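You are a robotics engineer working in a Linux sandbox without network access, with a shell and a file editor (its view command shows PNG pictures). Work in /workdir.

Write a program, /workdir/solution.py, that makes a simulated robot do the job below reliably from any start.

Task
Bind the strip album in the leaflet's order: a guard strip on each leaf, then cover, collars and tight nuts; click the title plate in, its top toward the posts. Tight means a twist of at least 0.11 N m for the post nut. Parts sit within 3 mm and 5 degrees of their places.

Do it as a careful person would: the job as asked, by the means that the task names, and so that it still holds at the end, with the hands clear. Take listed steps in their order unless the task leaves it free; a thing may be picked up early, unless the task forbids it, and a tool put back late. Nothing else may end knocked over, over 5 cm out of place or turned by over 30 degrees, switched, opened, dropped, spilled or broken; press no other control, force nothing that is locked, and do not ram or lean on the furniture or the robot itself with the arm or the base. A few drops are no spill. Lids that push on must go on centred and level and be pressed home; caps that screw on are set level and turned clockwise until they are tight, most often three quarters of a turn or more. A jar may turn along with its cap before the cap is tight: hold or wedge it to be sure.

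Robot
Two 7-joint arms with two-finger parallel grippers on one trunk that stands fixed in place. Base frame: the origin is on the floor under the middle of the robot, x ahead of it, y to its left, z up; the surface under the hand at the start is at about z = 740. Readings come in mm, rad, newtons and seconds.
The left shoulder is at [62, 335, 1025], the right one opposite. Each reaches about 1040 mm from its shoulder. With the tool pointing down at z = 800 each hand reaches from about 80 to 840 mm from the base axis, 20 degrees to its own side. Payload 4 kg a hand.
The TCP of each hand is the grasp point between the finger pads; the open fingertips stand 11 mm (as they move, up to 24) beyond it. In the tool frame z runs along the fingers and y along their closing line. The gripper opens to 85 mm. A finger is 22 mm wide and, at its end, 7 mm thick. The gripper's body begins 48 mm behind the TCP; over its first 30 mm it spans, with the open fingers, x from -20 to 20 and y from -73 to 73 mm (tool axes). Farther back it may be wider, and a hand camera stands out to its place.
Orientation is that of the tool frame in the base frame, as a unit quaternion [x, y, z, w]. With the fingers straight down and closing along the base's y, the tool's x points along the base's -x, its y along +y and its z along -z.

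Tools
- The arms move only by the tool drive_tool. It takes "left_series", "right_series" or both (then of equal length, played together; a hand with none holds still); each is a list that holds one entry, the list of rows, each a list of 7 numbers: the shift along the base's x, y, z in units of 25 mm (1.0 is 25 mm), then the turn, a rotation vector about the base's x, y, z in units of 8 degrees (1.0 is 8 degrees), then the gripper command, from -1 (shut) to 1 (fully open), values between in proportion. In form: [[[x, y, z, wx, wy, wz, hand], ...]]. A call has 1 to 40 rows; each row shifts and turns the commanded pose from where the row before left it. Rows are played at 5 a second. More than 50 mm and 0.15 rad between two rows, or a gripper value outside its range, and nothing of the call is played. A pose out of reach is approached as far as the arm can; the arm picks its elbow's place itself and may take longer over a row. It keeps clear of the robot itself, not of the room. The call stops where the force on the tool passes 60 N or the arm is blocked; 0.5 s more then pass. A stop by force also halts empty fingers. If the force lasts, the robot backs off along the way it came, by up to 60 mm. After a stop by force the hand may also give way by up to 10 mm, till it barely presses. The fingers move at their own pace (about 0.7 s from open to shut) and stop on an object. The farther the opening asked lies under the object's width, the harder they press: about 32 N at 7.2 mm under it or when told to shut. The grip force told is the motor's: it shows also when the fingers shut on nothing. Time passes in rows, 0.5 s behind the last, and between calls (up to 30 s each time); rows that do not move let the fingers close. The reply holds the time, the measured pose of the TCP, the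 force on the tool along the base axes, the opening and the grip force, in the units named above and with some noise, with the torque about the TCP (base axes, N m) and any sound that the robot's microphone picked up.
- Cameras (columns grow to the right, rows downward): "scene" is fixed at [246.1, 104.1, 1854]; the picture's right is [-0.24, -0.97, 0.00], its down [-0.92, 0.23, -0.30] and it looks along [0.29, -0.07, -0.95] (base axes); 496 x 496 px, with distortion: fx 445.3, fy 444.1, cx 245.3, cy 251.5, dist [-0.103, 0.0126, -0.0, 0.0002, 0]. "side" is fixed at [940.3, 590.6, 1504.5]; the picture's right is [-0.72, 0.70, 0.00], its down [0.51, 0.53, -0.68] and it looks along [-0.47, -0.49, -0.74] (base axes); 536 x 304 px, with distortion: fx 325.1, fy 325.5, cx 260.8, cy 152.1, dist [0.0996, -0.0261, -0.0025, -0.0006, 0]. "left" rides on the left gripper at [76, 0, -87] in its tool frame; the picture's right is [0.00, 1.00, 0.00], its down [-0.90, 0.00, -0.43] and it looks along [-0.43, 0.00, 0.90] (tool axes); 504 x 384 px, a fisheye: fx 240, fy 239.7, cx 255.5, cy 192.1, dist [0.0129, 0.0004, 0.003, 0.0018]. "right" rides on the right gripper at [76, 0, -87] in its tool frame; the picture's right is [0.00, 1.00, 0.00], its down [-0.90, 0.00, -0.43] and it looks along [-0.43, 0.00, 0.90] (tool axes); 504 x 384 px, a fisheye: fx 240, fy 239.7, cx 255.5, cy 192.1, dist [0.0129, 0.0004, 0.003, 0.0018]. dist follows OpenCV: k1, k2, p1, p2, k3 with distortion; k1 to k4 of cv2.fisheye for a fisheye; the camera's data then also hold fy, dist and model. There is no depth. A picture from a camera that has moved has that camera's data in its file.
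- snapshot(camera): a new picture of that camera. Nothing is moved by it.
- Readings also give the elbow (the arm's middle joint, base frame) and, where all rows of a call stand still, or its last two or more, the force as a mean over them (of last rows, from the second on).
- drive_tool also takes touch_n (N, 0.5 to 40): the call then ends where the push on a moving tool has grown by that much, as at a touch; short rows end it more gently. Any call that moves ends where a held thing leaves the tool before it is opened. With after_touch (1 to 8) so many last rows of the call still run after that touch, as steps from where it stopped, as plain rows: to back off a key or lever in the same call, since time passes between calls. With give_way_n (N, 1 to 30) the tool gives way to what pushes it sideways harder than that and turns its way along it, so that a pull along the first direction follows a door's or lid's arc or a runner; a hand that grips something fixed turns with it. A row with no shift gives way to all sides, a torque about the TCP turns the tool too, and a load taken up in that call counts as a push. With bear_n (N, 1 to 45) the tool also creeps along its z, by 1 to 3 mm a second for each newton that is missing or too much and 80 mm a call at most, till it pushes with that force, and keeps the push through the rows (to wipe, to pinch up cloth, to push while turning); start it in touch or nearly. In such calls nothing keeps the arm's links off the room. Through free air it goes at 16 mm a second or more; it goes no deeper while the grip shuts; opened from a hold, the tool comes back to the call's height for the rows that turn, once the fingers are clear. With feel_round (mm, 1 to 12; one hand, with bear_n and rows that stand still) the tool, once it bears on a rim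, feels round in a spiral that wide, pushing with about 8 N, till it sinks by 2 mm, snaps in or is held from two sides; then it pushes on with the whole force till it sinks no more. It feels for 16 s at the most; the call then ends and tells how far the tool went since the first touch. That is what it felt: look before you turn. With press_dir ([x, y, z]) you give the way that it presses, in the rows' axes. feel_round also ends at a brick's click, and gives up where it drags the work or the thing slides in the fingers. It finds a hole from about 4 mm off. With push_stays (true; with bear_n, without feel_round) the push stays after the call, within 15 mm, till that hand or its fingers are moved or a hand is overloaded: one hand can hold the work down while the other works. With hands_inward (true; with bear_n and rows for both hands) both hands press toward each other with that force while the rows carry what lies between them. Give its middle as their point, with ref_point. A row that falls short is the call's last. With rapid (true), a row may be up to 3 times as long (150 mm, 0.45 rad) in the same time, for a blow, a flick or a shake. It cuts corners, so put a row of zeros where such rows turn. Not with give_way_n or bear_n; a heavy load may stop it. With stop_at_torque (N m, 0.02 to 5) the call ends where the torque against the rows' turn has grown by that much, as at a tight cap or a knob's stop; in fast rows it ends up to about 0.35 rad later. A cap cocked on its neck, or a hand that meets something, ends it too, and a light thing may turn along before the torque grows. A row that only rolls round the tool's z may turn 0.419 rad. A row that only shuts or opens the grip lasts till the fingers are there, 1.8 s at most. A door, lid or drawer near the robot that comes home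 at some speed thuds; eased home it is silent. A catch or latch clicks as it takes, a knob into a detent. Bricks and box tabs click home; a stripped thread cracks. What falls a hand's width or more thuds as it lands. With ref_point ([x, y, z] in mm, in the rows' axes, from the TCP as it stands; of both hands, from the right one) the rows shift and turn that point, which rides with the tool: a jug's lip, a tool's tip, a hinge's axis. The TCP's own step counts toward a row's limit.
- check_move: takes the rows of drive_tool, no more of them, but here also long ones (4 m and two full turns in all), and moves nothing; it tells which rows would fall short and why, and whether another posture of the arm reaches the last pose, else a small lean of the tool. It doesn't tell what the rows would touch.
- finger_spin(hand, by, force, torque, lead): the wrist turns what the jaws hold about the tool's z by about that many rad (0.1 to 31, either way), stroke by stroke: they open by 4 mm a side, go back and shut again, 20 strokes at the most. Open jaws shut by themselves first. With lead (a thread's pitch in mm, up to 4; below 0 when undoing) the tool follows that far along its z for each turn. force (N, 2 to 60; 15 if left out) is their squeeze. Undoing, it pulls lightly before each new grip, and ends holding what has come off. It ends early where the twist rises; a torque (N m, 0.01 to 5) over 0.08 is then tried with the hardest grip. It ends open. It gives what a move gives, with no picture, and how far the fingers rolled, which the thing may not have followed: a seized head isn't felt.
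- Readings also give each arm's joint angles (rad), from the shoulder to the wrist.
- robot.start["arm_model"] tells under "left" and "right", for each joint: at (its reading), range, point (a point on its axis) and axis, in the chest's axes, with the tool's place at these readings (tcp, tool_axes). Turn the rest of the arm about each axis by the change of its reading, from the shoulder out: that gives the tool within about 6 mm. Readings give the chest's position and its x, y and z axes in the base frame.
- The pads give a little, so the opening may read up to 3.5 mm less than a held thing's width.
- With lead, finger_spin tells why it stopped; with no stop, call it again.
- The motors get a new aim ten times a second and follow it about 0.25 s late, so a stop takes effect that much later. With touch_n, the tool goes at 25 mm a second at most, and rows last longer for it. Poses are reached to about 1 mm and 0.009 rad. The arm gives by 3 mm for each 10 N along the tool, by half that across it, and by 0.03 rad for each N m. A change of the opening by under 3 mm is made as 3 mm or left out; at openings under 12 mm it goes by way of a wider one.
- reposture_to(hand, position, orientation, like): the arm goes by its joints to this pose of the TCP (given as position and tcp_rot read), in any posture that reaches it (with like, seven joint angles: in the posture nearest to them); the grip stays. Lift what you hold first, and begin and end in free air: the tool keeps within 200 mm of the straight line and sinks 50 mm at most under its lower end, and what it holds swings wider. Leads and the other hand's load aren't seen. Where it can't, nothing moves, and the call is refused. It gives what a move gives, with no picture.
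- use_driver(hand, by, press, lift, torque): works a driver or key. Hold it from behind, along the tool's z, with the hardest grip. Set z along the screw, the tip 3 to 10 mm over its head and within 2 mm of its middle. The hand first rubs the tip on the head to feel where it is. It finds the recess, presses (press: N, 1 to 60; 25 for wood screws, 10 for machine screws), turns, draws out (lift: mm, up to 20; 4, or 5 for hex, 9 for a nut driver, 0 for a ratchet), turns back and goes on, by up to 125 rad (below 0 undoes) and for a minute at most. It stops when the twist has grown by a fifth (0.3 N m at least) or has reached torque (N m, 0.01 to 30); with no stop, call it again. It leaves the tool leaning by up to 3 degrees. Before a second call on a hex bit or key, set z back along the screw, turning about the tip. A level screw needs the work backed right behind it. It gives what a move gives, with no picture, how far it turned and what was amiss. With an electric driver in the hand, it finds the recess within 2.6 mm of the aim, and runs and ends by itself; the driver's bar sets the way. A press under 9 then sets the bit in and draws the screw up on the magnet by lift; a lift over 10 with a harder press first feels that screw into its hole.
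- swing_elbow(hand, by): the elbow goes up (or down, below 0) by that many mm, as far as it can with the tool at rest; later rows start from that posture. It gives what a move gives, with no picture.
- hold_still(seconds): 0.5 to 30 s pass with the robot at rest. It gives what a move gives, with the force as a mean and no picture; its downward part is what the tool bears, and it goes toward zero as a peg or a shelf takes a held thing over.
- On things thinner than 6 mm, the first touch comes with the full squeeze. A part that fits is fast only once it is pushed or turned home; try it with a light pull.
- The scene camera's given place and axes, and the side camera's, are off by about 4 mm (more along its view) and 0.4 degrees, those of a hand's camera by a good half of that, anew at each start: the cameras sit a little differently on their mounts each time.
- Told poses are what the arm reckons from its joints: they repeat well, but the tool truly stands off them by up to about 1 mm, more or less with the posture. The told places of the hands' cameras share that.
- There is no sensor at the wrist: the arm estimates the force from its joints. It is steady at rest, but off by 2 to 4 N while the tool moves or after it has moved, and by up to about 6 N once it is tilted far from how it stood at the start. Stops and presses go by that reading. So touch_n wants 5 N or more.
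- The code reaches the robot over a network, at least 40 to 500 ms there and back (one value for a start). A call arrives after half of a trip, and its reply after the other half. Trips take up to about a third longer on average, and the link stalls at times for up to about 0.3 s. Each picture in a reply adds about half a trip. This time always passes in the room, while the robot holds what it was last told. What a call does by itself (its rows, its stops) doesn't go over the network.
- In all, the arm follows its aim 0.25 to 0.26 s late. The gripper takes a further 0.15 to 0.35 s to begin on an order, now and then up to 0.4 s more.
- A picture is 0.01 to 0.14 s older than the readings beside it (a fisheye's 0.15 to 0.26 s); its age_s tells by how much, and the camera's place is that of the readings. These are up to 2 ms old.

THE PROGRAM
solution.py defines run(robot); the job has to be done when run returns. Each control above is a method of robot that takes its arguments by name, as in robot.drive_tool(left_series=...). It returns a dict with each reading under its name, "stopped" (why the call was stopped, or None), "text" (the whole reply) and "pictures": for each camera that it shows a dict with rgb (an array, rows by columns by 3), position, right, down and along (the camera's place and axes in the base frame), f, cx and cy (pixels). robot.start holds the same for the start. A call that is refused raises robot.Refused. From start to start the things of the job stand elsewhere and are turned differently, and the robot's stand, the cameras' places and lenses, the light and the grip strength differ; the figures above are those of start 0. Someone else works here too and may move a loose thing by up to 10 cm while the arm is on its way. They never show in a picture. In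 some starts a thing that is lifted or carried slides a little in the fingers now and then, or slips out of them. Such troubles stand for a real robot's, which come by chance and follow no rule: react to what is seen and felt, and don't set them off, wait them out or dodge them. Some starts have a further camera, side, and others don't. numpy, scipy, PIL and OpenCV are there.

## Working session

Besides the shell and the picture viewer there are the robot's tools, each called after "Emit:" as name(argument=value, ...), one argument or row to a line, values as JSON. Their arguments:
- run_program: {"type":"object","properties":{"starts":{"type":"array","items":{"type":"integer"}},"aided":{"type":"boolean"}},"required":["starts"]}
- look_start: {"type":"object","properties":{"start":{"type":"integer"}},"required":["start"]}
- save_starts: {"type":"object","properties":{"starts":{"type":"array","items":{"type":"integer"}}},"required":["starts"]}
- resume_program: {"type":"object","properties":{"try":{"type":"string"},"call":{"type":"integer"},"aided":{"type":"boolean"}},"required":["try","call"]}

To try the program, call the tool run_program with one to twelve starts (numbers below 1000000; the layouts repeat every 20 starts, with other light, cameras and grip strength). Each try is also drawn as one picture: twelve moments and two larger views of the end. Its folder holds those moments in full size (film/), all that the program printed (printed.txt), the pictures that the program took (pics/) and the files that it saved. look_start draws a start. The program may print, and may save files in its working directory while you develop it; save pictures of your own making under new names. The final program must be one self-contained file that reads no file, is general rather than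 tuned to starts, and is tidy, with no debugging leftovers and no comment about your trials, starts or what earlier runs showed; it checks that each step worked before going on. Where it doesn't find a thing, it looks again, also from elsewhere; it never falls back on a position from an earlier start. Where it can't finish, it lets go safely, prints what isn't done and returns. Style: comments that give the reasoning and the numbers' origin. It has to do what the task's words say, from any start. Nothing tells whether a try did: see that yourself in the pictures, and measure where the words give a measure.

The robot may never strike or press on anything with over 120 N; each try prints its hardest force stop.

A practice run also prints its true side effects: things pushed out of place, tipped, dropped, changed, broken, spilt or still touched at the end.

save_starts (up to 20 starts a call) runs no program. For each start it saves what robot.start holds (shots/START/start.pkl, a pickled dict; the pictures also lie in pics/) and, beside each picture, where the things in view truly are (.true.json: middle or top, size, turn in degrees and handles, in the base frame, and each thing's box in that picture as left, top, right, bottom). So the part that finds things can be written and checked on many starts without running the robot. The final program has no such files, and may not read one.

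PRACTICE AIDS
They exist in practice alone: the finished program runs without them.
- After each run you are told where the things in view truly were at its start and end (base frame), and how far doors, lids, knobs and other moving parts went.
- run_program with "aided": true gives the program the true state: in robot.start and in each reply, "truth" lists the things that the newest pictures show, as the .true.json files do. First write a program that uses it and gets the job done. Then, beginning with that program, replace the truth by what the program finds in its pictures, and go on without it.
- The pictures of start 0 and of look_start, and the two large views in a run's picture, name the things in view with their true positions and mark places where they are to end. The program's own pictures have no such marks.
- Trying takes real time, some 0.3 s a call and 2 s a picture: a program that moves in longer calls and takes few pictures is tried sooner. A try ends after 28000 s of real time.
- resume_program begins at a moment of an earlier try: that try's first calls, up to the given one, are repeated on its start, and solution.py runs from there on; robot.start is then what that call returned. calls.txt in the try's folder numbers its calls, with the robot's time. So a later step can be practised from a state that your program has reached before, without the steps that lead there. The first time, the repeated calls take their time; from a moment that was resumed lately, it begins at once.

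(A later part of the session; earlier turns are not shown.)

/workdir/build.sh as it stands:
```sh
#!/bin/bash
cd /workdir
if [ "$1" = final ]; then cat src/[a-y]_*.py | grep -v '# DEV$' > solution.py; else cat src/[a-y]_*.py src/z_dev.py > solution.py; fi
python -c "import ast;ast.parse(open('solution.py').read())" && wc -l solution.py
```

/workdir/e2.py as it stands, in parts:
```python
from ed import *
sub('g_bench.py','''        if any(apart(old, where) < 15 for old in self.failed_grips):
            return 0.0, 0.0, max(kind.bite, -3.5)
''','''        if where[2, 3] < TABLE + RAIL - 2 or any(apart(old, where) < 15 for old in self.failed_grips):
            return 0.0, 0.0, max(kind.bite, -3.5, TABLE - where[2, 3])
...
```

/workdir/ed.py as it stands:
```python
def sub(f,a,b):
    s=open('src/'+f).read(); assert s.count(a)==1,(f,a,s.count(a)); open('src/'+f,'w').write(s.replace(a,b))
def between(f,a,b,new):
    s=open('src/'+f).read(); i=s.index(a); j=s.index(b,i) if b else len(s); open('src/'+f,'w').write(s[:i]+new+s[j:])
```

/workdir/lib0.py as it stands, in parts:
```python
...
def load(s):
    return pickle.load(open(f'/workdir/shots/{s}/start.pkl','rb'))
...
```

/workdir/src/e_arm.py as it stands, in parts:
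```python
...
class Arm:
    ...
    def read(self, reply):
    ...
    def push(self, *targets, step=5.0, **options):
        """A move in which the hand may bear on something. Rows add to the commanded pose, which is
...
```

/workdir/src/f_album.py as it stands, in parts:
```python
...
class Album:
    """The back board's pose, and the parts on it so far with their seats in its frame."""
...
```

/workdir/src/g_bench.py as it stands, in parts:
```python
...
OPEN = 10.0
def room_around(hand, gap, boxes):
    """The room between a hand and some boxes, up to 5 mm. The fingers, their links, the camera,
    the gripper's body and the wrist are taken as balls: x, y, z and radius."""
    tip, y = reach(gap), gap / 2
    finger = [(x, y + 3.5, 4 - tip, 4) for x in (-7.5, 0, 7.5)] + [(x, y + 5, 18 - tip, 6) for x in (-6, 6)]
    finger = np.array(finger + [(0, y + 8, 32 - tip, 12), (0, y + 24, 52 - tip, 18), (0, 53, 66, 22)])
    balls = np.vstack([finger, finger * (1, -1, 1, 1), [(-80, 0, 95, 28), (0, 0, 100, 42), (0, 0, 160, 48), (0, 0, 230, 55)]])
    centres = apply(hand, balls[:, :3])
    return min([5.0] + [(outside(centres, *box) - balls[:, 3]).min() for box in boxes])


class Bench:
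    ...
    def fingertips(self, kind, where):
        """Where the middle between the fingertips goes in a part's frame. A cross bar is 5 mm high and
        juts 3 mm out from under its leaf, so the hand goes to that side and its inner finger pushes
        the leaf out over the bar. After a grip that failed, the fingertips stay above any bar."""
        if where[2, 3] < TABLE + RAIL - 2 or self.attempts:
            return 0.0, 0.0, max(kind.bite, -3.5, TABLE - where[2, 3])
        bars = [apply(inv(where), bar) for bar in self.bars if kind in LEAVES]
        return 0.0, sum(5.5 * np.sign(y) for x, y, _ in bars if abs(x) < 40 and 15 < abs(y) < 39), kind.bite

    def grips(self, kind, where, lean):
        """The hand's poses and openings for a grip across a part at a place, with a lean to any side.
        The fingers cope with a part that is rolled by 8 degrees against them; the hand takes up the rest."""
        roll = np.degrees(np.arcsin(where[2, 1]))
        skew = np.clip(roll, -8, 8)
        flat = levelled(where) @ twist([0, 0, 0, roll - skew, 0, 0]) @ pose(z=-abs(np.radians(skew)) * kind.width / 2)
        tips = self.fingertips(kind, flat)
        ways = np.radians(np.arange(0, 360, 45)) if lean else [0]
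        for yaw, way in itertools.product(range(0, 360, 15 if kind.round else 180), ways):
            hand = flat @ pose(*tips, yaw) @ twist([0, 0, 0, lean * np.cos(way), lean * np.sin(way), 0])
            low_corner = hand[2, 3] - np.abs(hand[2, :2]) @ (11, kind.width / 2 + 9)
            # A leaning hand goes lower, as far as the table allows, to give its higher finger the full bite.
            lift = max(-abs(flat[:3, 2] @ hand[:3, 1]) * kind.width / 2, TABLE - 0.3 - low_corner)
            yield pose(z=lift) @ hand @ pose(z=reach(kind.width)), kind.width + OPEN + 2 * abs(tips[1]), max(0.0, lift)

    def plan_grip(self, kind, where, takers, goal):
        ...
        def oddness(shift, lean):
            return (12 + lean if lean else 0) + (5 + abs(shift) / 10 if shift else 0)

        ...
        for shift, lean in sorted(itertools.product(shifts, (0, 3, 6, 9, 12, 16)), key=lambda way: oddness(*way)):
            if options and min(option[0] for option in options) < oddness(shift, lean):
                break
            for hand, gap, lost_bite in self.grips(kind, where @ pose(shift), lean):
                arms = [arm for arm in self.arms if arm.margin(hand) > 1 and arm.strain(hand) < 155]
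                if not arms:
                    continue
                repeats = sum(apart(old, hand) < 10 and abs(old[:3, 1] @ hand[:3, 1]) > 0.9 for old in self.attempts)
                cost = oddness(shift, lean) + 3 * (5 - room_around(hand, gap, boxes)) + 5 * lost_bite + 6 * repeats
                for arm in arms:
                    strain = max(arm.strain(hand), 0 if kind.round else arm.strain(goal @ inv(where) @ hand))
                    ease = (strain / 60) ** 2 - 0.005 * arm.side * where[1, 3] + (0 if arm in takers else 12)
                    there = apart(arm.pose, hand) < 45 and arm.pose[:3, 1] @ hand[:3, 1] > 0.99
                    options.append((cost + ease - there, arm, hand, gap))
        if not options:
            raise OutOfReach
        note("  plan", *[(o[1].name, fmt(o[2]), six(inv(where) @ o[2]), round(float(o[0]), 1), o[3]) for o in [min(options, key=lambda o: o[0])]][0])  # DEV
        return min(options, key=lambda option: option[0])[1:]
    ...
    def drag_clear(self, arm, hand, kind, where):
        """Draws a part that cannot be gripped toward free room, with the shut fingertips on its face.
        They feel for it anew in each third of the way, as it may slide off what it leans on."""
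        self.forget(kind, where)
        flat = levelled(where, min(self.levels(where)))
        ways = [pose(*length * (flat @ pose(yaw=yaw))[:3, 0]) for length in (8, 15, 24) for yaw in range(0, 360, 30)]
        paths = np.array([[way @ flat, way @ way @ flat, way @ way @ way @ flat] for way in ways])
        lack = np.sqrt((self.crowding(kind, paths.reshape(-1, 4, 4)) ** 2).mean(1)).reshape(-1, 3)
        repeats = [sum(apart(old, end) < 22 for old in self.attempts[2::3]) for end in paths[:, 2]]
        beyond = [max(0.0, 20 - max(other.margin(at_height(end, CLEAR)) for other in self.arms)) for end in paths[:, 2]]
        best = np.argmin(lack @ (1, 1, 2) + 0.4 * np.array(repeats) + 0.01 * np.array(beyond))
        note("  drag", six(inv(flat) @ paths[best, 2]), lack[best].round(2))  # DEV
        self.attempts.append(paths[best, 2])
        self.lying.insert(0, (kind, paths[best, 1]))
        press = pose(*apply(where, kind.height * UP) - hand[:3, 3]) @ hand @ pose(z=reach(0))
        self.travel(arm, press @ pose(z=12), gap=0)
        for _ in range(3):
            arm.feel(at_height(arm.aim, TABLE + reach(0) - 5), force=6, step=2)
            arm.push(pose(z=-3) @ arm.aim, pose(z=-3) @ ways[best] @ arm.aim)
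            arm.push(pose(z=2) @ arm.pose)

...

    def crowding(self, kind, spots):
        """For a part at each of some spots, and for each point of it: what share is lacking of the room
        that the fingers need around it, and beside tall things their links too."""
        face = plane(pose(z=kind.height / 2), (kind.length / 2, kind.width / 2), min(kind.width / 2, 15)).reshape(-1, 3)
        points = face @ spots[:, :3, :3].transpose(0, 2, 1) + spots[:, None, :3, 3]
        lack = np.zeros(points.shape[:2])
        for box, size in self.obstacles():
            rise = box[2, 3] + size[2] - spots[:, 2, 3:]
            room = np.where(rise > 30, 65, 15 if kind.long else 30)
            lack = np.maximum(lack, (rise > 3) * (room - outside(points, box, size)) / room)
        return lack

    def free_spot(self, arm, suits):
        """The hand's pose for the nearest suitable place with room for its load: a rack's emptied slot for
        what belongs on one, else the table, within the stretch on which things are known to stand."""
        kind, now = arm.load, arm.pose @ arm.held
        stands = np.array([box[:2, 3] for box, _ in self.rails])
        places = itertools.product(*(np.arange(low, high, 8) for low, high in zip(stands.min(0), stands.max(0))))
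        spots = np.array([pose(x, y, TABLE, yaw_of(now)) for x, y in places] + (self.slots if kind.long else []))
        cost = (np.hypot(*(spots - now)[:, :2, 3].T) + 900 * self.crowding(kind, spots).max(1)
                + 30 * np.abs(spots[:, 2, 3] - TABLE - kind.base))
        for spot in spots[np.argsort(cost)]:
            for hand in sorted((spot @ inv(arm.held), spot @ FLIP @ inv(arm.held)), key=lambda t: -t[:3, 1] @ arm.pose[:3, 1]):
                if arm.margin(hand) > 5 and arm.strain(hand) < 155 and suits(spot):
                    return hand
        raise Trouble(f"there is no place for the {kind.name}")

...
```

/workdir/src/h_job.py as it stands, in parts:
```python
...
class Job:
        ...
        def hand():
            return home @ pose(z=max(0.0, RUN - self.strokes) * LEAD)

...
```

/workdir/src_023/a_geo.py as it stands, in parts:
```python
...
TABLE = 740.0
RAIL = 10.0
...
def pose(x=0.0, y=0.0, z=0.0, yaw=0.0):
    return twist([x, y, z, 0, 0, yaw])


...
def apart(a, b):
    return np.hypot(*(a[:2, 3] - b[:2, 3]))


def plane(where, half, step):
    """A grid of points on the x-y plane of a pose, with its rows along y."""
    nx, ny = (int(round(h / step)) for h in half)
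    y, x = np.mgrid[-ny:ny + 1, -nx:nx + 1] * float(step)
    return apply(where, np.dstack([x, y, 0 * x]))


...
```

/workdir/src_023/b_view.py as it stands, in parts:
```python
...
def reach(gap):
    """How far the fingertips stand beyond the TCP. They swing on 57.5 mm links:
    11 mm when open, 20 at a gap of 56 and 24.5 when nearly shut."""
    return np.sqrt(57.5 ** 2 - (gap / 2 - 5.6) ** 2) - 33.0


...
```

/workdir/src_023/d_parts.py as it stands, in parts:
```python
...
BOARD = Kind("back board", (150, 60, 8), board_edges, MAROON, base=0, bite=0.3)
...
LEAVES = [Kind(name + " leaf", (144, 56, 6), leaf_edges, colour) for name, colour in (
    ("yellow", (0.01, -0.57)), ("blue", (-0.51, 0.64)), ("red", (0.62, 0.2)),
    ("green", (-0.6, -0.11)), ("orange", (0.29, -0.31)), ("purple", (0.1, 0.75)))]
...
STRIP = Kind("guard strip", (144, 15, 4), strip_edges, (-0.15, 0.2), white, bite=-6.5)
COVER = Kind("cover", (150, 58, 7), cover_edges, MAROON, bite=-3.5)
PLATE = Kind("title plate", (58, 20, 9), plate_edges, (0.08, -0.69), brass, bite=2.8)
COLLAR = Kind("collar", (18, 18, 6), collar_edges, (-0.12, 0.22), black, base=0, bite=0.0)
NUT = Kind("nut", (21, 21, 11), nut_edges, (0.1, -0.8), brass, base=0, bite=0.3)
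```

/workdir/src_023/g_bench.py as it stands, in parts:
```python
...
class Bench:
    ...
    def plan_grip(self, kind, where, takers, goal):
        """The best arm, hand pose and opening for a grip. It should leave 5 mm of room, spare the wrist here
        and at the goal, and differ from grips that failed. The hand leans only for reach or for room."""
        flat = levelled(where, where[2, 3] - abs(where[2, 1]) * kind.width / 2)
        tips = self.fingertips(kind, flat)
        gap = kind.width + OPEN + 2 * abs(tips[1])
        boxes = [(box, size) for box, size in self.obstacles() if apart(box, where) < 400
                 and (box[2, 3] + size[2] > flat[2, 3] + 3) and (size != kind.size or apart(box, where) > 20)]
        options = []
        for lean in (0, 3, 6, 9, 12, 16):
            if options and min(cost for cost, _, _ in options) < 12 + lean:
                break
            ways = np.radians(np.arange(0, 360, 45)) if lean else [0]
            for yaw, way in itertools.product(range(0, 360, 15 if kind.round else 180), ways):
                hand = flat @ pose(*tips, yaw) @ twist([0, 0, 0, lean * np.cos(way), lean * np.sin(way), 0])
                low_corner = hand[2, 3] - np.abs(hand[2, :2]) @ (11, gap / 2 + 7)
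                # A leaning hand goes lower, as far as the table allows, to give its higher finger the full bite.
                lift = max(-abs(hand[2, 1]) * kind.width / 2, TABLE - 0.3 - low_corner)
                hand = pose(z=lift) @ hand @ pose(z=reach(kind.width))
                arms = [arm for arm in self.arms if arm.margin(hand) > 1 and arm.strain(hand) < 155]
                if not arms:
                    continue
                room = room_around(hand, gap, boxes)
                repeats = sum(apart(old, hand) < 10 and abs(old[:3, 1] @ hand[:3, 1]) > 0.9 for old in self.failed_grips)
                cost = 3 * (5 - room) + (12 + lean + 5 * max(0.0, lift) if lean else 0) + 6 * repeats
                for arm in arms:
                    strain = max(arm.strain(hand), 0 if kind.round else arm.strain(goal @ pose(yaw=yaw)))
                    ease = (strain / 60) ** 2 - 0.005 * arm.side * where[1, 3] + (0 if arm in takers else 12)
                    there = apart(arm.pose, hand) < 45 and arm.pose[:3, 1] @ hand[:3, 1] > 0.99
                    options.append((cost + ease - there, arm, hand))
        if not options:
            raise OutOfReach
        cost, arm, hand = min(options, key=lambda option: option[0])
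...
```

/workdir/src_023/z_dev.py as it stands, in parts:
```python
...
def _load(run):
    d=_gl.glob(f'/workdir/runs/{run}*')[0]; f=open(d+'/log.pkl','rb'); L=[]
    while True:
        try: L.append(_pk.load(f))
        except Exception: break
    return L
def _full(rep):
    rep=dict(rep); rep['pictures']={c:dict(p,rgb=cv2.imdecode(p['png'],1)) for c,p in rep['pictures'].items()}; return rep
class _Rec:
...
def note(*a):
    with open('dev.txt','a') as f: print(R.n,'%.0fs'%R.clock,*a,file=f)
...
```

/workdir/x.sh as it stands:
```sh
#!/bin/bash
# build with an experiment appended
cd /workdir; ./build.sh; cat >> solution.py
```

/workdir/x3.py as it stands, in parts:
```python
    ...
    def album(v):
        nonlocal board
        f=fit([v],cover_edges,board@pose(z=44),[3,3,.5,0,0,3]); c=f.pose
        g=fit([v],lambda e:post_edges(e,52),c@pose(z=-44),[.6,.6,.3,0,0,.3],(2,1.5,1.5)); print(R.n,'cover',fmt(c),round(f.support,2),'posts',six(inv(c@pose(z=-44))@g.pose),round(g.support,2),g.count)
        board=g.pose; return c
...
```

View /workdir/v/s.png

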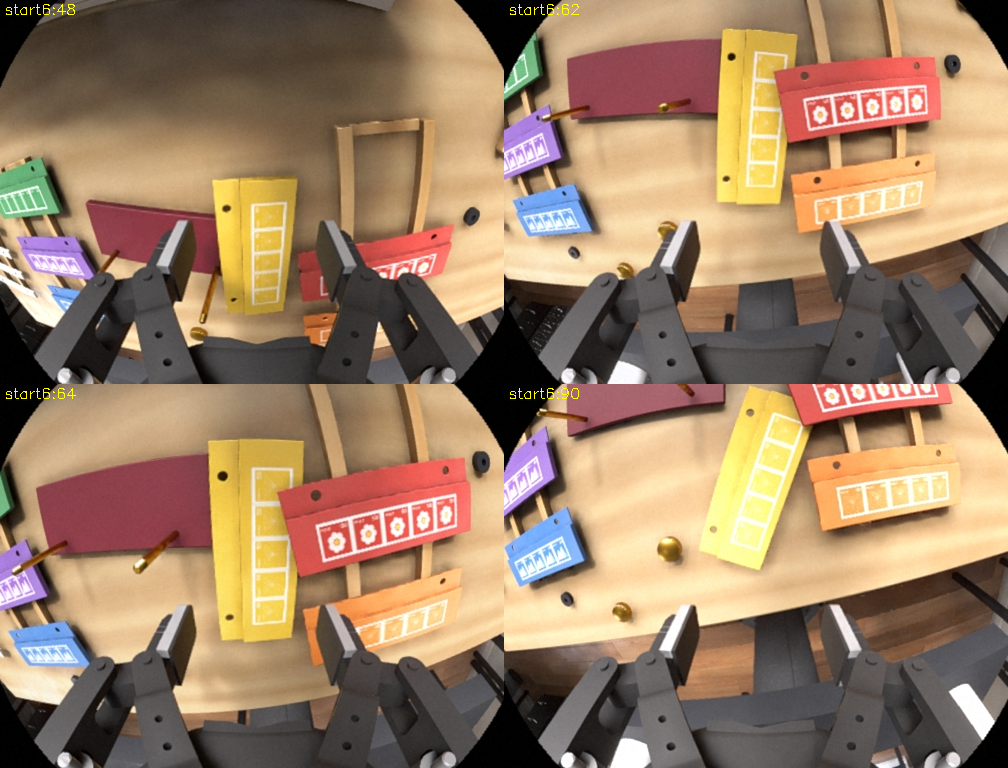

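```bash
cd /workdir && cat > e4.py <<'E'
from ed import *
sub('g_bench.py','''            return 0.0, 0.0, max(kind.bite, -3.5, TABLE - where[2, 3])
''','''            return 0.0, 0.0, max(kind.bite, -3.5)
''')
sub('g_bench.py','''        ways = np.radians(np.arange(0, 360, 45)) if lean else [0]
''','''        gap = kind.width + OPEN + 2 * abs(tips[1])
        ways = np.radians(np.arange(0, 360, 45)) if lean else [0]
''')
sub('g_bench.py','''            low_corner = hand[2, 3] - np.abs(hand[2, :2]) @ (11, kind.width / 2 + 9)
            # A leaning hand goes lower, as far as the table allows, to give its higher finger the full bite.
            lift = max(-abs(flat[:3, 2] @ hand[:3, 1]) * kind.width / 2, TABLE - 0.3 - low_corner)
            yield pose(z=lift) @ hand @ pose(z=reach(kind.width)), kind.width + OPEN + 2 * abs(tips[1]), max(0.0, lift)
''','''            # A leaning hand goes lower, to give its higher finger the full bite. The limit is where the open
            # fingers meet the table; closing along it, they catch even a leaf's 2 mm hinge.
            low_corner = hand[2, 3] - np.abs(hand[2, :2]) @ (11, gap / 2 + 7) + reach(kind.width) - reach(gap)
            lift = max(-abs(flat[:3, 2] @ hand[:3, 1]) * kind.width / 2, TABLE - 0.3 - low_corner)
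            yield pose(z=lift) @ hand @ pose(z=reach(kind.width)), gap, max(0.0, lift + min(0.0, tips[2]))
''')
sub('g_bench.py','''"""The hand's poses and openings for a grip across a part at a place, with a lean to any side.
        The fingers cope''','''"""Grips across a part, with a lean to any side: the hand's pose, its opening, and the bite that the table costs.
        The fingers cope''')
sub('g_bench.py','some boxes, up to 5 mm.','some boxes, up to 15 mm.')
sub('g_bench.py','return min([5.0] + [','return min([15.0] + [')
sub('g_bench.py','''                cost = oddness(shift, lean) + 3 * (5 - room_around(hand, gap, boxes)) + 5 * lost_bite + 6 * repeats
''','''                room = room_around(hand, gap, boxes)
                cost = oddness(shift, lean) + max(17 - 3 * room, 3 - room / 5) + 5 * lost_bite + 9 * repeats
''')
between('g_bench.py','        lack = np.sqrt((self.crowding','        note("  drag"','''        lack = (self.crowding(kind, paths.reshape(-1, 4, 4)) ** 4).mean(1).reshape(-1, 3) ** 0.5
        repeats = np.array([sum(apart(old, end) < 22 for old in self.attempts[2::3]) for end in paths[:, 2]])
        ends = paths[:, 2, :2, 3]
        best = np.argmin(lack @ (1, 1, 2) + 0.3 * repeats + 0.02 * np.hypot(*(ends - np.clip(ends, *self.stretch())).T))
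''')
sub('g_bench.py','''            arm.push(pose(z=-3) @ arm.aim, pose(z=-3) @ ways[best] @ arm.aim)''','''            arm.push(pose(z=-7) @ arm.aim, pose(z=-7) @ ways[best] @ arm.aim)''')
sub('g_bench.py','''with the shut fingertips on its face.
''','''the shut fingertips bearing on its face with 8 N.
''')
sub('g_bench.py','''        face = plane(pose(z=kind.height / 2), (kind.length / 2, kind.width / 2), min(kind.width / 2, 15)).reshape(-1, 3)
        points = face @ spots[:, :3, :3].transpose(0, 2, 1) + spots[:, None, :3, 3]
''','''        face = plane(pose(), (kind.length / 2, kind.width / 2), min(kind.width / 2, 14.4)).reshape(-1, 3)
        points = face @ spots[:, :3, :3].transpose(0, 2, 1) + spots[:, None, :3, 3]
        points[..., 2] = TABLE + RAIL - 1
''')
sub('g_bench.py','''    def crowding(self''','''    def stretch(self):
        """The corners of the area in which the racks stand; beyond it may be the table's edge."""
        stands = np.array([box[:2, 3] for box, _ in self.rails])
        return stands.min(0), stands.max(0)

    def crowding(self''')
sub('g_bench.py','''what belongs on one, else the table, within the stretch on which things are known to stand."""''','''what belongs on one, else the table."""''')
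sub('g_bench.py','''        stands = np.array([box[:2, 3] for box, _ in self.rails])
        places = itertools.product(*(np.arange(low, high, 8) for low, high in zip(stands.min(0), stands.max(0))))
''','''        places = itertools.product(*(np.arange(low, high, 8) for low, high in zip(*self.stretch())))
''')
E
python e4.py && ./build.sh
cat > rp.py <<'E'
"""offline replay: state(run,call,src) -> module namespace with job"""
import glob,os,pickle,numpy as np
def state(run,call,src='src'):
    ns={}; code=''.join(open(f).read() for f in sorted(glob.glob(f'/workdir/{src}/[a-z]_*.py')))
    exec(compile(code,'sol','exec'),ns); ns['REPLAY']=(run,call); ns['LAST']=call; ns['note']=lambda *a:None
    class Rb:
        class Refused(Exception): pass
    ns['run'](Rb()); return ns
def dump(run,call,src):
    ns=state(run,call,src); b=ns['job'].bench
    d=dict(lying=[(k.name,w) for k,w in b.lying],rails=b.rails,leaflet=b.leaflet,album=b.album.pose,parts=[(k.name,s) for k,s in b.album.parts],slots=b.slots,bars=getattr(b,'bars',[]),wanted={k.name:n for k,n in b.wanted.items()},mounts={a.name:a.mount for a in b.arms},todo=len(ns['job'].todo))
    pickle.dump(d,open(f'/workdir/st_{run}_{call}.pkl','wb'))
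if __name__=='__main__':
    import sys; dump(sys.argv[1],int(sys.argv[2]),sys.argv[3])
E
(time python rp.py 023_start6 43 src_023) 2>&1 | grep real; (python rp.py 021_start172 56 src_021; python rp.py 021_start14 127 src_021) & (python rp.py 021_start18 91 src_021; python rp.py 021_start17 257 src_021); wait; ls st_*; for r in 172:56 18:91 14:127 17:257; do awk -v a=${r#*:} '$1>=a && $1<=a+12' runs/021_start${r%:*}/dev.txt | cut -c1-120 | head -9; done
```

```text
1789 solution.py
real	0m33.409s
Once more: the blue leaf is not in the fingers.
Once more: the yellow leaf is not in the fingers.
Once more: the red leaf is not in the fingers.
Once more: the purple leaf is not in the fingers.
st_021_start14_127.pkl
st_021_start172_56.pkl
st_021_start17_257.pkl
st_021_start18_91.pkl
st_023_start6_43.pkl
56 172s TROUBLE the yellow leaf is not in the fingers
56 172s == yellow leaf 0
57 174s   plan right [582.3 -42.3 766.5 y-72.3 t0.0] 0.6
59 176s   measure yellow leaf [602.6 -28.2 740.3 y-72.3 t1.0] 0.99 289
59 176s   plan left [602.6 -28.0 759.7 y107.6 t0.0] 30.8
62 187s   measure yellow leaf [602.3 -28.2 740.0 y-72.8 t1.2] 1.0 285
62 187s   agree [602.3 -28.2 739.9 y-72.9 t0.0] 0.3
62 187s   plan left [602.3 -28.2 759.7 y107.1 t0.0] 29.8
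64 190s   feel left [-0.1 -1.7 3.5 -0.6 -0.2 0.5] False
91 228s TROUBLE the blue leaf is not in the fingers
91 228s == blue leaf 0
92 230s   plan right [370.5 103.4 766.5 y-93.6 t0.0] -0.2
94 232s   measure blue leaf [387.1 102.0 749.5 y-94.1 t0.2] 1.0 288
94 232s   plan right [387.1 102.0 766.2 y-94.1 t0.0] -0.2
96 234s   measure blue leaf [386.7 101.7 749.5 y-94.1 t0.7] 1.0 285
96 234s   agree [386.7 101.8 749.8 y-94.1 t0.0] 0.4
96 234s   plan right [386.7 101.8 766.3 y-94.1 t0.0] -0.2
98 237s   feel right [-0.2 -0.1 0.2 0.3 -0.2 -0.2] False
127 282s TROUBLE the red leaf is not in the fingers
127 282s == red leaf 0
135 293s   plan right [529.3 -1.0 776.5 y-151.8 t0.0] -1.0
137 296s   measure red leaf [528.5 0.2 754.8 y-151.8 t1.9] 0.55 288
257 526s TROUBLE the purple leaf is not in the fingers
257 526s == purple leaf 0
261 530s   measure purple leaf [599.0 -71.7 777.9 y81.3 t5.6] 0.52 286
263 532s   measure purple leaf [591.9 -72.4 772.1 y-98.1 t3.8] 0.56 253
265 535s   measure purple leaf [599.4 -70.3 778.9 y-98.5 t14.8] 0.6 254
265 535s   plan right [592.0 -71.2 794.5 y-99.0 t0.0] 0.5
268 545s   measure purple leaf [595.1 -72.6 791.8 y-99.1 t10.4] 0.63 286
```

```bash
cd /workdir && cat > xr.py <<'E'
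def experiment(job):
    b=job.bench; K={k.name:k for k in (*LEAVES,STRIP,COVER,BOARD,PLATE,COLLAR,NUT)}
    def key(f):
        run,call=f[len('/workdir/st_'):-4].rsplit('_',1); r=_load(run)[int(call)][2]
        return abs(r['clock']-R.start['clock'])+sum(np.abs(np.subtract(r[h+'_position'],R.start[h+'_position'])).sum() for h in ('left','right'))
    f=min(_gl.glob('/workdir/st_*.pkl'),key=key); d=_pk.load(open(f,'rb')); note(f)
    b.lying=[(K[n],w) for n,w in d['lying']]; b.rails,b.leaflet,b.slots,b.bars=d['rails'],d['leaflet'],d['slots'],d['bars']
    job.album=b.album=Album(d['album']); b.album.parts=[(K[n],s) for n,s in d['parts']]; b.wanted=Counter({K[n]:c for n,c in d['wanted'].items()}); b.surveys=1
    for a in b.arms: a.mount=d['mounts'][a.name]; note('mount',a.name,a.mount.tolist())
    job.todo=job.todo[-d['todo']:][:1]; job.prepare=lambda:None
    job.run(); note('DONE'); raise _End
LAST=130
E
./x.sh < xr.py
```

```text
1789 solution.py
```

Emit:
resume_program(
  try="023_start6",
  call=43,
  aided=true,
)

```text
start 6: the program crashed; ended at 130 s after 0 calls; force stops 0; side effects: sa leaf0 is still touched; picture: runs/025_start6/film.png
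truly, at the start (base frame, mm): album back board middle [603.0, 26.0, 773.0], turned 77.0 degrees; yellow album leaf middle [645.0, -158.0, 753.0], turned -89.0 degrees; guard strip middle [509.0, 420.0, 752.0], turned -100.0 degrees; blue album leaf middle [501.0, 201.0, 753.0], turned -91.0 degrees; guard strip middle [553.0, 412.0, 752.0], turned -100.0 degrees; red album leaf middle [558.0, -159.0, 753.0], turned -89.0 degrees; guard strip middle [597.0, 404.0, 752.0], turned -100.0 degrees; green album leaf middle [675.0, 198.0, 753.0], turned -91.0 degrees; guard strip middle [642.0, 397.0, 752.0], turned -100.0 degrees; orange album leaf middle [471.0, -161.0, 753.0], turned -89.0 degrees; guard strip middle [686.0, 389.0, 752.0], turned -100.0 degrees; purple album leaf middle [588.0, 200.0, 753.0], turned -91.0 degrees; guard strip middle [730.0, 381.0, 752.0], turned -100.0 degrees; album cover middle [743.0, -349.0, 753.0], turned -117.0 degrees; post collar middle [585.0, -261.0, 743.0], turned -155.0 degrees; post collar middle [435.0, 202.0, 743.0], turned -135.0 degrees
truly, at the end (base frame, mm): album back board middle [603.0, 26.0, 773.0], turned 77.0 degrees; yellow album leaf middle [501.0, 51.0, 821.0], turned 77.0 degrees; guard strip middle [509.0, 420.0, 752.0], turned -100.0 degrees; blue album leaf middle [501.0, 201.0, 753.0], turned -91.0 degrees; guard strip middle [553.0, 412.0, 752.0], turned -100.0 degrees; red album leaf middle [558.0, -159.0, 753.0], turned -89.0 degrees; guard strip middle [597.0, 404.0, 752.0], turned -100.0 degrees; green album leaf middle [675.0, 198.0, 753.0], turned -91.0 degrees; guard strip middle [642.0, 397.0, 752.0], turned -100.0 degrees; orange album leaf middle [471.0, -161.0, 753.0], turned -89.0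 degrees; guard strip middle [686.0, 389.0, 752.0], turned -100.0 degrees; purple album leaf middle [588.0, 200.0, 753.0], turned -91.0 degrees; guard strip middle [730.0, 381.0, 752.0], turned -100.0 degrees; album cover middle [743.0, -349.0, 753.0], turned -117.0 degrees; post collar middle [585.0, -261.0, 743.0], turned -155.0 degrees; post collar middle [435.0, 202.0, 743.0], turned -135.0 degrees
Traceback (most recent call last):
  File "solution.py", line 1784, in run
    R=_Rec(robot); job=Job(R)
                       ~~~^^^
  File "solution.py", line 1411, in __init__
    self.bench = Bench(robot, [BOARD] + [kind for kind, _ in self.todo])
                 ~~~~~^^^^^^^^^^^^^^^^^^^^^^^^^^^^^^^^^^^^^^^^^^^^^^^^^^
  File "solution.py", line 969, in __init__
    self.arms = [Arm(robot, "right"), Arm(robot, "left")]
                 ~~~^^^^^^^^^^^^^^^^
  File "solution.py", line 711, in __init__
    self.mount = inv(self.pose) @ View(robot.start["pictures"][name]).pose
                                       ~~~~~~~~~~~~~~~~~~~~~~~^^^^^^
KeyError: 'right'
```

Emit:
resume_program(
  try="021_start172",
  call=56,
  aided=true,
)

```text
start 172: the program crashed; ended at 172 s after 0 calls; force stops 0; side effects: none; picture: runs/026_start172/film.png
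truly, at the start (base frame, mm): album back board middle [697.0, -25.0, 773.0], turned -72.0 degrees; yellow album leaf middle [690.0, -203.0, 753.0], turned -86.0 degrees; guard strip middle [554.0, 379.0, 752.0], turned -104.0 degrees; blue album leaf middle [543.0, 165.0, 753.0], turned -90.0 degrees; guard strip middle [598.0, 368.0, 752.0], turned -104.0 degrees; red album leaf middle [603.0, -209.0, 753.0], turned -86.0 degrees; guard strip middle [641.0, 357.0, 752.0], turned -104.0 degrees; green album leaf middle [717.0, 165.0, 753.0], turned -90.0 degrees; guard strip middle [685.0, 346.0, 752.0], turned -104.0 degrees; orange album leaf middle [516.0, -214.0, 753.0], turned -86.0 degrees; guard strip middle [729.0, 335.0, 752.0], turned -104.0 degrees; purple album leaf middle [630.0, 165.0, 753.0], turned -90.0 degrees; guard strip middle [772.0, 325.0, 752.0], turned -104.0 degrees; album cover middle [788.0, -379.0, 753.0], turned -81.0 degrees; post collar middle [783.0, 164.0, 743.0], turned -177.0 degrees; post collar middle [467.0, 61.0, 743.0], turned -139.0 degrees
truly, at the end (base frame, mm): album back board middle [664.0, -17.0, 773.0], turned -72.0 degrees; yellow album leaf middle [602.0, -29.0, 743.0], turned -72.0 degrees; guard strip middle [554.0, 379.0, 752.0], turned -104.0 degrees; blue album leaf middle [543.0, 165.0, 753.0], turned -90.0 degrees; guard strip middle [598.0, 368.0, 752.0], turned -104.0 degrees; red album leaf middle [603.0, -209.0, 753.0], turned -86.0 degrees; guard strip middle [641.0, 357.0, 752.0], turned -104.0 degrees; green album leaf middle [717.0, 165.0, 753.0], turned -90.0 degrees; guard strip middle [685.0, 346.0, 752.0], turned -104.0 degrees; orange album leaf middle [516.0, -214.0, 753.0], turned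 -86.0 degrees; guard strip middle [729.0, 335.0, 752.0], turned -104.0 degrees; purple album leaf middle [630.0, 165.0, 753.0], turned -90.0 degrees; guard strip middle [772.0, 325.0, 752.0], turned -104.0 degrees; album cover middle [788.0, -379.0, 753.0], turned -81.0 degrees; post collar middle [783.0, 164.0, 743.0], turned -177.0 degrees; post collar middle [467.0, 61.0, 743.0], turned -139.0 degrees
Traceback (most recent call last):
  File "solution.py", line 1784, in run
    R=_Rec(robot); job=Job(R)
                       ~~~^^^
  File "solution.py", line 1411, in __init__
    self.bench = Bench(robot, [BOARD] + [kind for kind, _ in self.todo])
                 ~~~~~^^^^^^^^^^^^^^^^^^^^^^^^^^^^^^^^^^^^^^^^^^^^^^^^^^
  File "solution.py", line 969, in __init__
    self.arms = [Arm(robot, "right"), Arm(robot, "left")]
                 ~~~^^^^^^^^^^^^^^^^
  File "solution.py", line 711, in __init__
    self.mount = inv(self.pose) @ View(robot.start["pictures"][name]).pose
                                       ~~~~~~~~~~~~~~~~~~~~~~~^^^^^^
KeyError: 'right'
```

Emit:
resume_program(
  try="021_start14",
  call=127,
  aided=true,
)

```text
start 14: the program crashed; ended at 283 s after 0 calls; force stops 0; side effects: sa leaf2 is still touched; picture: runs/027_start14/film.png
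truly, at the start (base frame, mm): album back board middle [526.0, 11.0, 773.0], turned -152.0 degrees; yellow album leaf middle [567.0, -155.0, 753.0], turned -90.0 degrees; guard strip middle [424.0, 415.0, 752.0], turned -92.0 degrees; blue album leaf middle [398.0, 214.0, 753.0], turned -87.0 degrees; guard strip middle [469.0, 413.0, 752.0], turned -92.0 degrees; red album leaf middle [480.0, -155.0, 753.0], turned -90.0 degrees; guard strip middle [514.0, 411.0, 752.0], turned -92.0 degrees; green album leaf middle [572.0, 222.0, 753.0], turned -87.0 degrees; guard strip middle [559.0, 409.0, 752.0], turned -92.0 degrees; orange album leaf middle [393.0, -155.0, 753.0], turned -90.0 degrees; guard strip middle [604.0, 407.0, 752.0], turned -92.0 degrees; purple album leaf middle [485.0, 218.0, 753.0], turned -87.0 degrees; guard strip middle [649.0, 405.0, 752.0], turned -92.0 degrees; album cover middle [487.0, -375.0, 753.0], turned -115.0 degrees; post collar middle [605.0, -267.0, 743.0], turned -36.0 degrees; post collar middle [401.0, 42.0, 743.0], turned 10.0 degrees
truly, at the end (base frame, mm): album back board middle [524.0, 10.0, 773.0], turned -152.0 degrees; blue album leaf middle [524.0, 10.0, 757.0], turned -152.0 degrees; guard strip middle [469.0, 413.0, 752.0], turned -92.0 degrees; red album leaf middle [524.0, 10.0, 812.0], turned -152.0 degrees; guard strip middle [533.0, -8.0, 758.0], turned 28.0 degrees; green album leaf middle [572.0, 222.0, 753.0], turned -87.0 degrees; guard strip middle [559.0, 409.0, 752.0], turned -92.0 degrees; orange album leaf middle [393.0, -155.0, 753.0], turned -90.0 degrees; guard strip middle [604.0, 407.0, 752.0], turned -92.0 degrees; purple album leaf middle [485.0, 218.0, 753.0], turned -87.0 degrees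; guard strip middle [649.0, 405.0, 752.0], turned -92.0 degrees; album cover middle [487.0, -375.0, 753.0], turned -115.0 degrees; post collar middle [605.0, -267.0, 743.0], turned -36.0 degrees; post collar middle [401.0, 42.0, 743.0], turned 10.0 degrees; title plate middle [410.0, -339.0, 754.0], turned -115.0 degrees; post nut middle [301.0, 22.0, 745.0], turned -117.0 degrees
Traceback (most recent call last):
  File "solution.py", line 1784, in run
    R=_Rec(robot); job=Job(R)
                       ~~~^^^
  File "solution.py", line 1411, in __init__
    self.bench = Bench(robot, [BOARD] + [kind for kind, _ in self.todo])
                 ~~~~~^^^^^^^^^^^^^^^^^^^^^^^^^^^^^^^^^^^^^^^^^^^^^^^^^^
  File "solution.py", line 969, in __init__
    self.arms = [Arm(robot, "right"), Arm(robot, "left")]
                 ~~~^^^^^^^^^^^^^^^^
  File "solution.py", line 711, in __init__
    self.mount = inv(self.pose) @ View(robot.start["pictures"][name]).pose
                                       ~~~~~~~~~~~~~~~~~~~~~~~^^^^^^
KeyError: 'right'
```

```bash
cd /workdir && for d in $(ls runs | tail -3); do echo $d; grep -v "measure\|track\|wriggle\|mount" runs/$d/dev.txt | cut -c1-130 | head -40; done
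```

```text
025_start6
026_start172
027_start14grep: runs/025_start6/dev.txt: No such file or directory
grep: runs/026_start172/dev.txt: No such file or directory
grep: runs/027_start14/dev.txt: No such file or directory
```

```bash
cd /workdir && cat >> xr.py <<'E'
_init=_Rec.__init__
def _i(s,r):
    _init(s,r); s.start=dict(s.start,pictures=_full(_load('023_start6')[0][2])['pictures'])
_Rec.__init__=_i
E
./x.sh < xr.py
```

```text
1789 solution.py
```

Emit:
resume_program(
  try="021_start172",
  call=56,
  aided=true,
)

```text
start 172: the program ran to its end; ended at 392 s after 129 calls; force stops 0; side effects: none; picture: runs/028_start172/film.png
truly, at the start (base frame, mm): album back board middle [697.0, -25.0, 773.0], turned -72.0 degrees; yellow album leaf middle [690.0, -203.0, 753.0], turned -86.0 degrees; guard strip middle [554.0, 379.0, 752.0], turned -104.0 degrees; blue album leaf middle [543.0, 165.0, 753.0], turned -90.0 degrees; guard strip middle [598.0, 368.0, 752.0], turned -104.0 degrees; red album leaf middle [603.0, -209.0, 753.0], turned -86.0 degrees; guard strip middle [641.0, 357.0, 752.0], turned -104.0 degrees; green album leaf middle [717.0, 165.0, 753.0], turned -90.0 degrees; guard strip middle [685.0, 346.0, 752.0], turned -104.0 degrees; orange album leaf middle [516.0, -214.0, 753.0], turned -86.0 degrees; guard strip middle [729.0, 335.0, 752.0], turned -104.0 degrees; purple album leaf middle [630.0, 165.0, 753.0], turned -90.0 degrees; guard strip middle [772.0, 325.0, 752.0], turned -104.0 degrees; album cover middle [788.0, -379.0, 753.0], turned -81.0 degrees; post collar middle [783.0, 164.0, 743.0], turned -177.0 degrees; post collar middle [467.0, 61.0, 743.0], turned -139.0 degrees
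truly, at the end (base frame, mm): album back board middle [664.0, -17.0, 773.0], turned -72.0 degrees; yellow album leaf middle [599.0, -35.0, 743.0], turned -69.0 degrees; guard strip middle [554.0, 379.0, 752.0], turned -104.0 degrees; blue album leaf middle [543.0, 165.0, 753.0], turned -90.0 degrees; guard strip middle [598.0, 368.0, 752.0], turned -104.0 degrees; red album leaf middle [603.0, -209.0, 753.0], turned -86.0 degrees; guard strip middle [641.0, 357.0, 752.0], turned -104.0 degrees; green album leaf middle [717.0, 165.0, 753.0], turned -90.0 degrees; guard strip middle [685.0, 346.0, 752.0], turned -104.0 degrees; orange album leaf middle [516.0, -214.0, 753.0], turned -86.0 degrees; guard strip middle [729.0, 335.0, 752.0], turned -104.0 degrees; purple album leaf middle [630.0, 165.0, 753.0], turned -90.0 degrees; guard strip middle [772.0, 325.0, 752.0], turned -104.0 degrees; album cover middle [788.0, -379.0, 753.0], turned -81.0 degrees; post collar middle [783.0, 164.0, 743.0], turned -177.0 degrees; post collar middle [467.0, 61.0, 743.0], turned -139.0 degrees
Once more: the yellow leaf is not in the fingers.
Once more: the yellow leaf is not in the fingers.
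Once more: the yellow leaf had to be drawn clear first.
Once more: the yellow leaf is not in the fingers.
Once more: the yellow leaf is not in the fingers.
Once more: the yellow leaf had to be drawn clear first.
Once more: the yellow leaf is not in the fingers.
Once more: the yellow leaf is not in the fingers.
Once more: the yellow leaf had to be drawn clear first.
Once more: something is in the way of the yellow leaf.
Once more: the yellow leaf is not in the fingers.
Stopped: the yellow leaf had to be drawn clear first. Not done: yellow leaf.
```

Emit:
resume_program(
  try="021_start14",
  call=129,
  aided=true,
)

```text
start 14: the program ran to its end; ended at 362 s after 39 calls; force stops 0; side effects: none; picture: runs/029_start14/film.png
truly, at the start (base frame, mm): album back board middle [526.0, 11.0, 773.0], turned -152.0 degrees; yellow album leaf middle [567.0, -155.0, 753.0], turned -90.0 degrees; guard strip middle [424.0, 415.0, 752.0], turned -92.0 degrees; blue album leaf middle [398.0, 214.0, 753.0], turned -87.0 degrees; guard strip middle [469.0, 413.0, 752.0], turned -92.0 degrees; red album leaf middle [480.0, -155.0, 753.0], turned -90.0 degrees; guard strip middle [514.0, 411.0, 752.0], turned -92.0 degrees; green album leaf middle [572.0, 222.0, 753.0], turned -87.0 degrees; guard strip middle [559.0, 409.0, 752.0], turned -92.0 degrees; orange album leaf middle [393.0, -155.0, 753.0], turned -90.0 degrees; guard strip middle [604.0, 407.0, 752.0], turned -92.0 degrees; purple album leaf middle [485.0, 218.0, 753.0], turned -87.0 degrees; guard strip middle [649.0, 405.0, 752.0], turned -92.0 degrees; album cover middle [487.0, -375.0, 753.0], turned -115.0 degrees; post collar middle [605.0, -267.0, 743.0], turned -36.0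 degrees; post collar middle [401.0, 42.0, 743.0], turned 10.0 degrees
truly, at the end (base frame, mm): album back board middle [523.0, 7.0, 773.0], turned -153.0 degrees; blue album leaf middle [523.0, 7.0, 757.0], turned -152.0 degrees; guard strip middle [469.0, 413.0, 752.0], turned -92.0 degrees; red album leaf middle [523.0, 7.0, 763.0], turned -152.0 degrees; green album leaf middle [572.0, 222.0, 753.0], turned -87.0 degrees; guard strip middle [559.0, 409.0, 752.0], turned -92.0 degrees; orange album leaf middle [393.0, -155.0, 753.0], turned -90.0 degrees; guard strip middle [604.0, 407.0, 752.0], turned -92.0 degrees; purple album leaf middle [485.0, 218.0, 753.0], turned -87.0 degrees; guard strip middle [649.0, 405.0, 752.0], turned -92.0 degrees; album cover middle [487.0, -375.0, 753.0], turned -115.0 degrees; post collar middle [605.0, -267.0, 743.0], turned -36.0 degrees; post collar middle [401.0, 42.0, 743.0], turned 10.0 degrees; title plate middle [410.0, -339.0, 754.0], turned -115.0 degrees; post nut middle [301.0, 22.0, 745.0], turned -117.0 degrees; post nut middle [565.0, 120.0, 745.0], turned 147.0 degrees
```

```bash
cd /workdir && for d in $(ls runs | tail -2); do echo $d; grep -v "measure\|track\|wriggle\|mount" runs/$d/dev.txt | cut -c1-130 | head -40; done
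```

```text
028_start172
0 0s /workdir/st_021_start172_56.pkl
0 0s == yellow leaf 0
0 0s   plan right [582.3 -42.3 829.1 y-72.3 t0.0] [0.0 0.0 11.4 -0.1 0.1 0.0] 0.6 66.0
3 177s   plan right [583.7 -40.9 757.3 y-73.5 t0.0] [0.0 0.0 17.4 0.0 0.0 0.0] 1.2 66.0
5 180s   agree [583.5 -40.9 740.0 y-73.4 t0.0] 0.2
5 180s   plan right [583.5 -40.9 757.3 y-73.4 t0.0] [-0.0 0.0 17.3 0.0 0.0 -0.0] 1.2 66.0
7 184s   feel right [0.1 0.7 -0.2 -0.2 0.1 -0.0] False
8 186s TROUBLE the yellow leaf is not in the fingers
8 186s == yellow leaf 0
9 188s   plan right [579.9 -20.9 766.5 y-73.4 t0.0] [-20.0 0.0 16.5 0.0 0.0 0.0] 7.5 66.0
11 190s   plan right [596.2 -57.6 757.3 y-73.2 t0.0] [20.0 0.0 17.4 0.0 0.0 -0.0] 9.6 66.0
13 192s   agree [590.7 -38.5 740.0 y-73.2 t0.0] 0.2
13 192s   plan right [596.5 -57.6 757.3 y-73.2 t0.0] [20.0 0.0 17.3 0.0 0.0 0.0] 9.6 66.0
15 196s   feel right [-0.1 0.1 0.3 0.1 0.1 -0.2] False
16 198s TROUBLE the yellow leaf is not in the fingers
16 198s == yellow leaf 0
17 200s   plan right [586.8 -18.1 766.5 y-73.2 t0.0] [-20.0 0.0 16.5 0.0 0.0 0.0] 7.5 66.0
19 201s   plan right [597.3 -35.3 757.3 y-73.3 t0.0] [0.0 0.0 17.4 0.0 0.0 -0.0] 24.4 66.0
21 204s   agree [597.7 -36.0 739.9 y-73.3 t0.0] 0.8
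21 204s   plan right [597.7 -36.0 757.3 y-73.3 t0.0] [0.0 0.0 17.4 0.0 0.0 0.0] 24.9 66.0
21 204s   drag [12.0 -20.8 0.0 0.0 0.0 -0.0] [0.   0.   0.04]
24 210s   feel right [-0.1 -0.1 10.7 0.0 -0.1 0.2] True
27 215s   feel right [-0.6 0.5 10.7 -0.3 -0.0 -0.0] True
30 220s   feel right [0.4 -0.1 10.9 0.3 0.2 -0.1] True
32 223s TROUBLE the yellow leaf had to be drawn clear first
32 223s == yellow leaf 0
32 223s   plan right [581.0 -28.5 757.3 y-73.3 t0.0] [-20.0 0.0 17.3 0.0 0.0 -0.0] 8.3 66.0
35 227s   plan right [581.4 -27.1 757.3 y-67.0 t0.0] [-20.0 0.0 17.4 0.0 0.0 -0.0] 8.7 66.0
37 230s   agree [589.8 -45.3 739.8 y-66.8 t0.0] 0.6
37 230s   plan right [582.0 -27.0 757.3 y-66.8 t0.0] [-20.0 0.0 17.4 0.0 0.0 0.0] 8.8 66.0
39 234s   feel right [0.4 0.1 0.1 0.1 -0.1 -0.1] False
40 235s TROUBLE the yellow leaf is not in the fingers
40 235s == yellow leaf 0
41 238s   plan right [575.8 -7.2 766.5 y-66.8 t0.0] [-40.0 -0.0 16.5 0.0 0.0 0.0] 9.6 66.0
43 240s   plan left [573.5 11.5 757.3 y112.8 t0.0] [-58.0 0.0 17.5 0.0 0.0 180.0] 13.4 66.0
46 250s   agree [595.3 -42.1 739.4 y-67.6 t0.0] 0.8
46 250s   plan left [580.1 -5.1 757.3 y112.4 t0.0] [-40.0 0.0 17.8 0.0 0.0 180.0] 11.9 66.0
48 255s   feel left [-0.2 0.1 0.4 -0.1 -0.1 0.0] False
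49 257s TROUBLE the yellow leaf is not in the fingers
49 257s == yellow leaf 0
029_start14
0 0s /workdir/st_021_start14_127.pkl
0 0s == red leaf 0
0 0s   plan right [529.3 -1.0 828.1 y-151.8 t0.0] [-0.0 -0.0 11.4 0.1 -0.1 0.0] -1.0 66.0
3 289s   leaning red leaf [520.3 6.0 780.3 y-154.5 t21.7] 0.71 285
9 299s around red leaf [(0.68, '[518.2 11.4 760.0 y-151.8 t0.0]'), (0.6, '[513.3 7.0 750.0 y27.0 t0.0]'), (-0.13, '[393.3 -133.0 7
9 299s   plan right [518.2 11.4 771.5 y-151.8 t0.0] [-0.0 0.0 11.5 0.0 0.0 0.0] 0.1 66.0
11 309s   leaning red leaf [524.9 8.3 785.0 y-153.2 t23.7] 0.94 286
11 309s   plan right [524.0 10.1 792.2 y-153.2 t15.5] [-0.4 1.1 7.5 -8.0 -3.2 -0.2] 0.1 66.0
13 312s   agree [525.1 8.1 785.6 y-153.3 t23.4] 0.3
13 312s   plan right [524.3 9.8 792.8 y-153.3 t15.2] [-0.5 1.1 7.5 -8.0 -3.5 -0.2] -0.9 66.0
15 316s   feel right [0.3 -0.0 -0.9 -0.0 0.2 0.2] False
16 317s   grip right red leaf 56.1 [-0.4 0.0 -7.6 8.1 3.1 -0.0]
16 317s set down red leaf [568.4 -154.9 757.7 y-90.0 t8.7]
18 328s   feel right [0.5 -1.4 11.3 0.2 0.3 0.2] True
19 330s   plan right [567.6 -154.8 772.9 y-89.6 t0.0] [-0.1 0.0 11.3 -0.2 -0.3 -0.0] -0.4 66.0
21 332s   plan right [568.6 -154.7 761.4 y-89.4 t0.0] [-0.0 0.0 11.5 0.0 0.0 -0.0] -0.4 66.0
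23 334s   agree [568.4 -154.7 750.2 y-89.4 t0.0] 0.1
23 334s   plan right [568.4 -154.7 761.6 y-89.4 t0.0] [0.0 -0.0 11.5 0.0 0.0 -0.0] -0.4 66.0
25 338s   feel right [0.0 0.3 0.2 0.0 -0.0 0.1] False
26 340s   grip right red leaf 56.1 [0.4 0.0 -13.8 0.0 0.0 0.0]
28 343s   load [0.1 0.2 0.2 -1.7 -0.2 0.2] 0.92 56.1
30 346s   load [-0.1 0.0 0.3 0.5 0.2 0.0] 0.91 56.1
33 350s   load [0.0 -0.0 -0.1 -0.4 -0.1 0.0] 0.96 56.1
33 350s   entered 59.6
35 358s   feel right [0.5 0.2 1.0 -0.1 0.1 0.0] False
39 362s DONE
```

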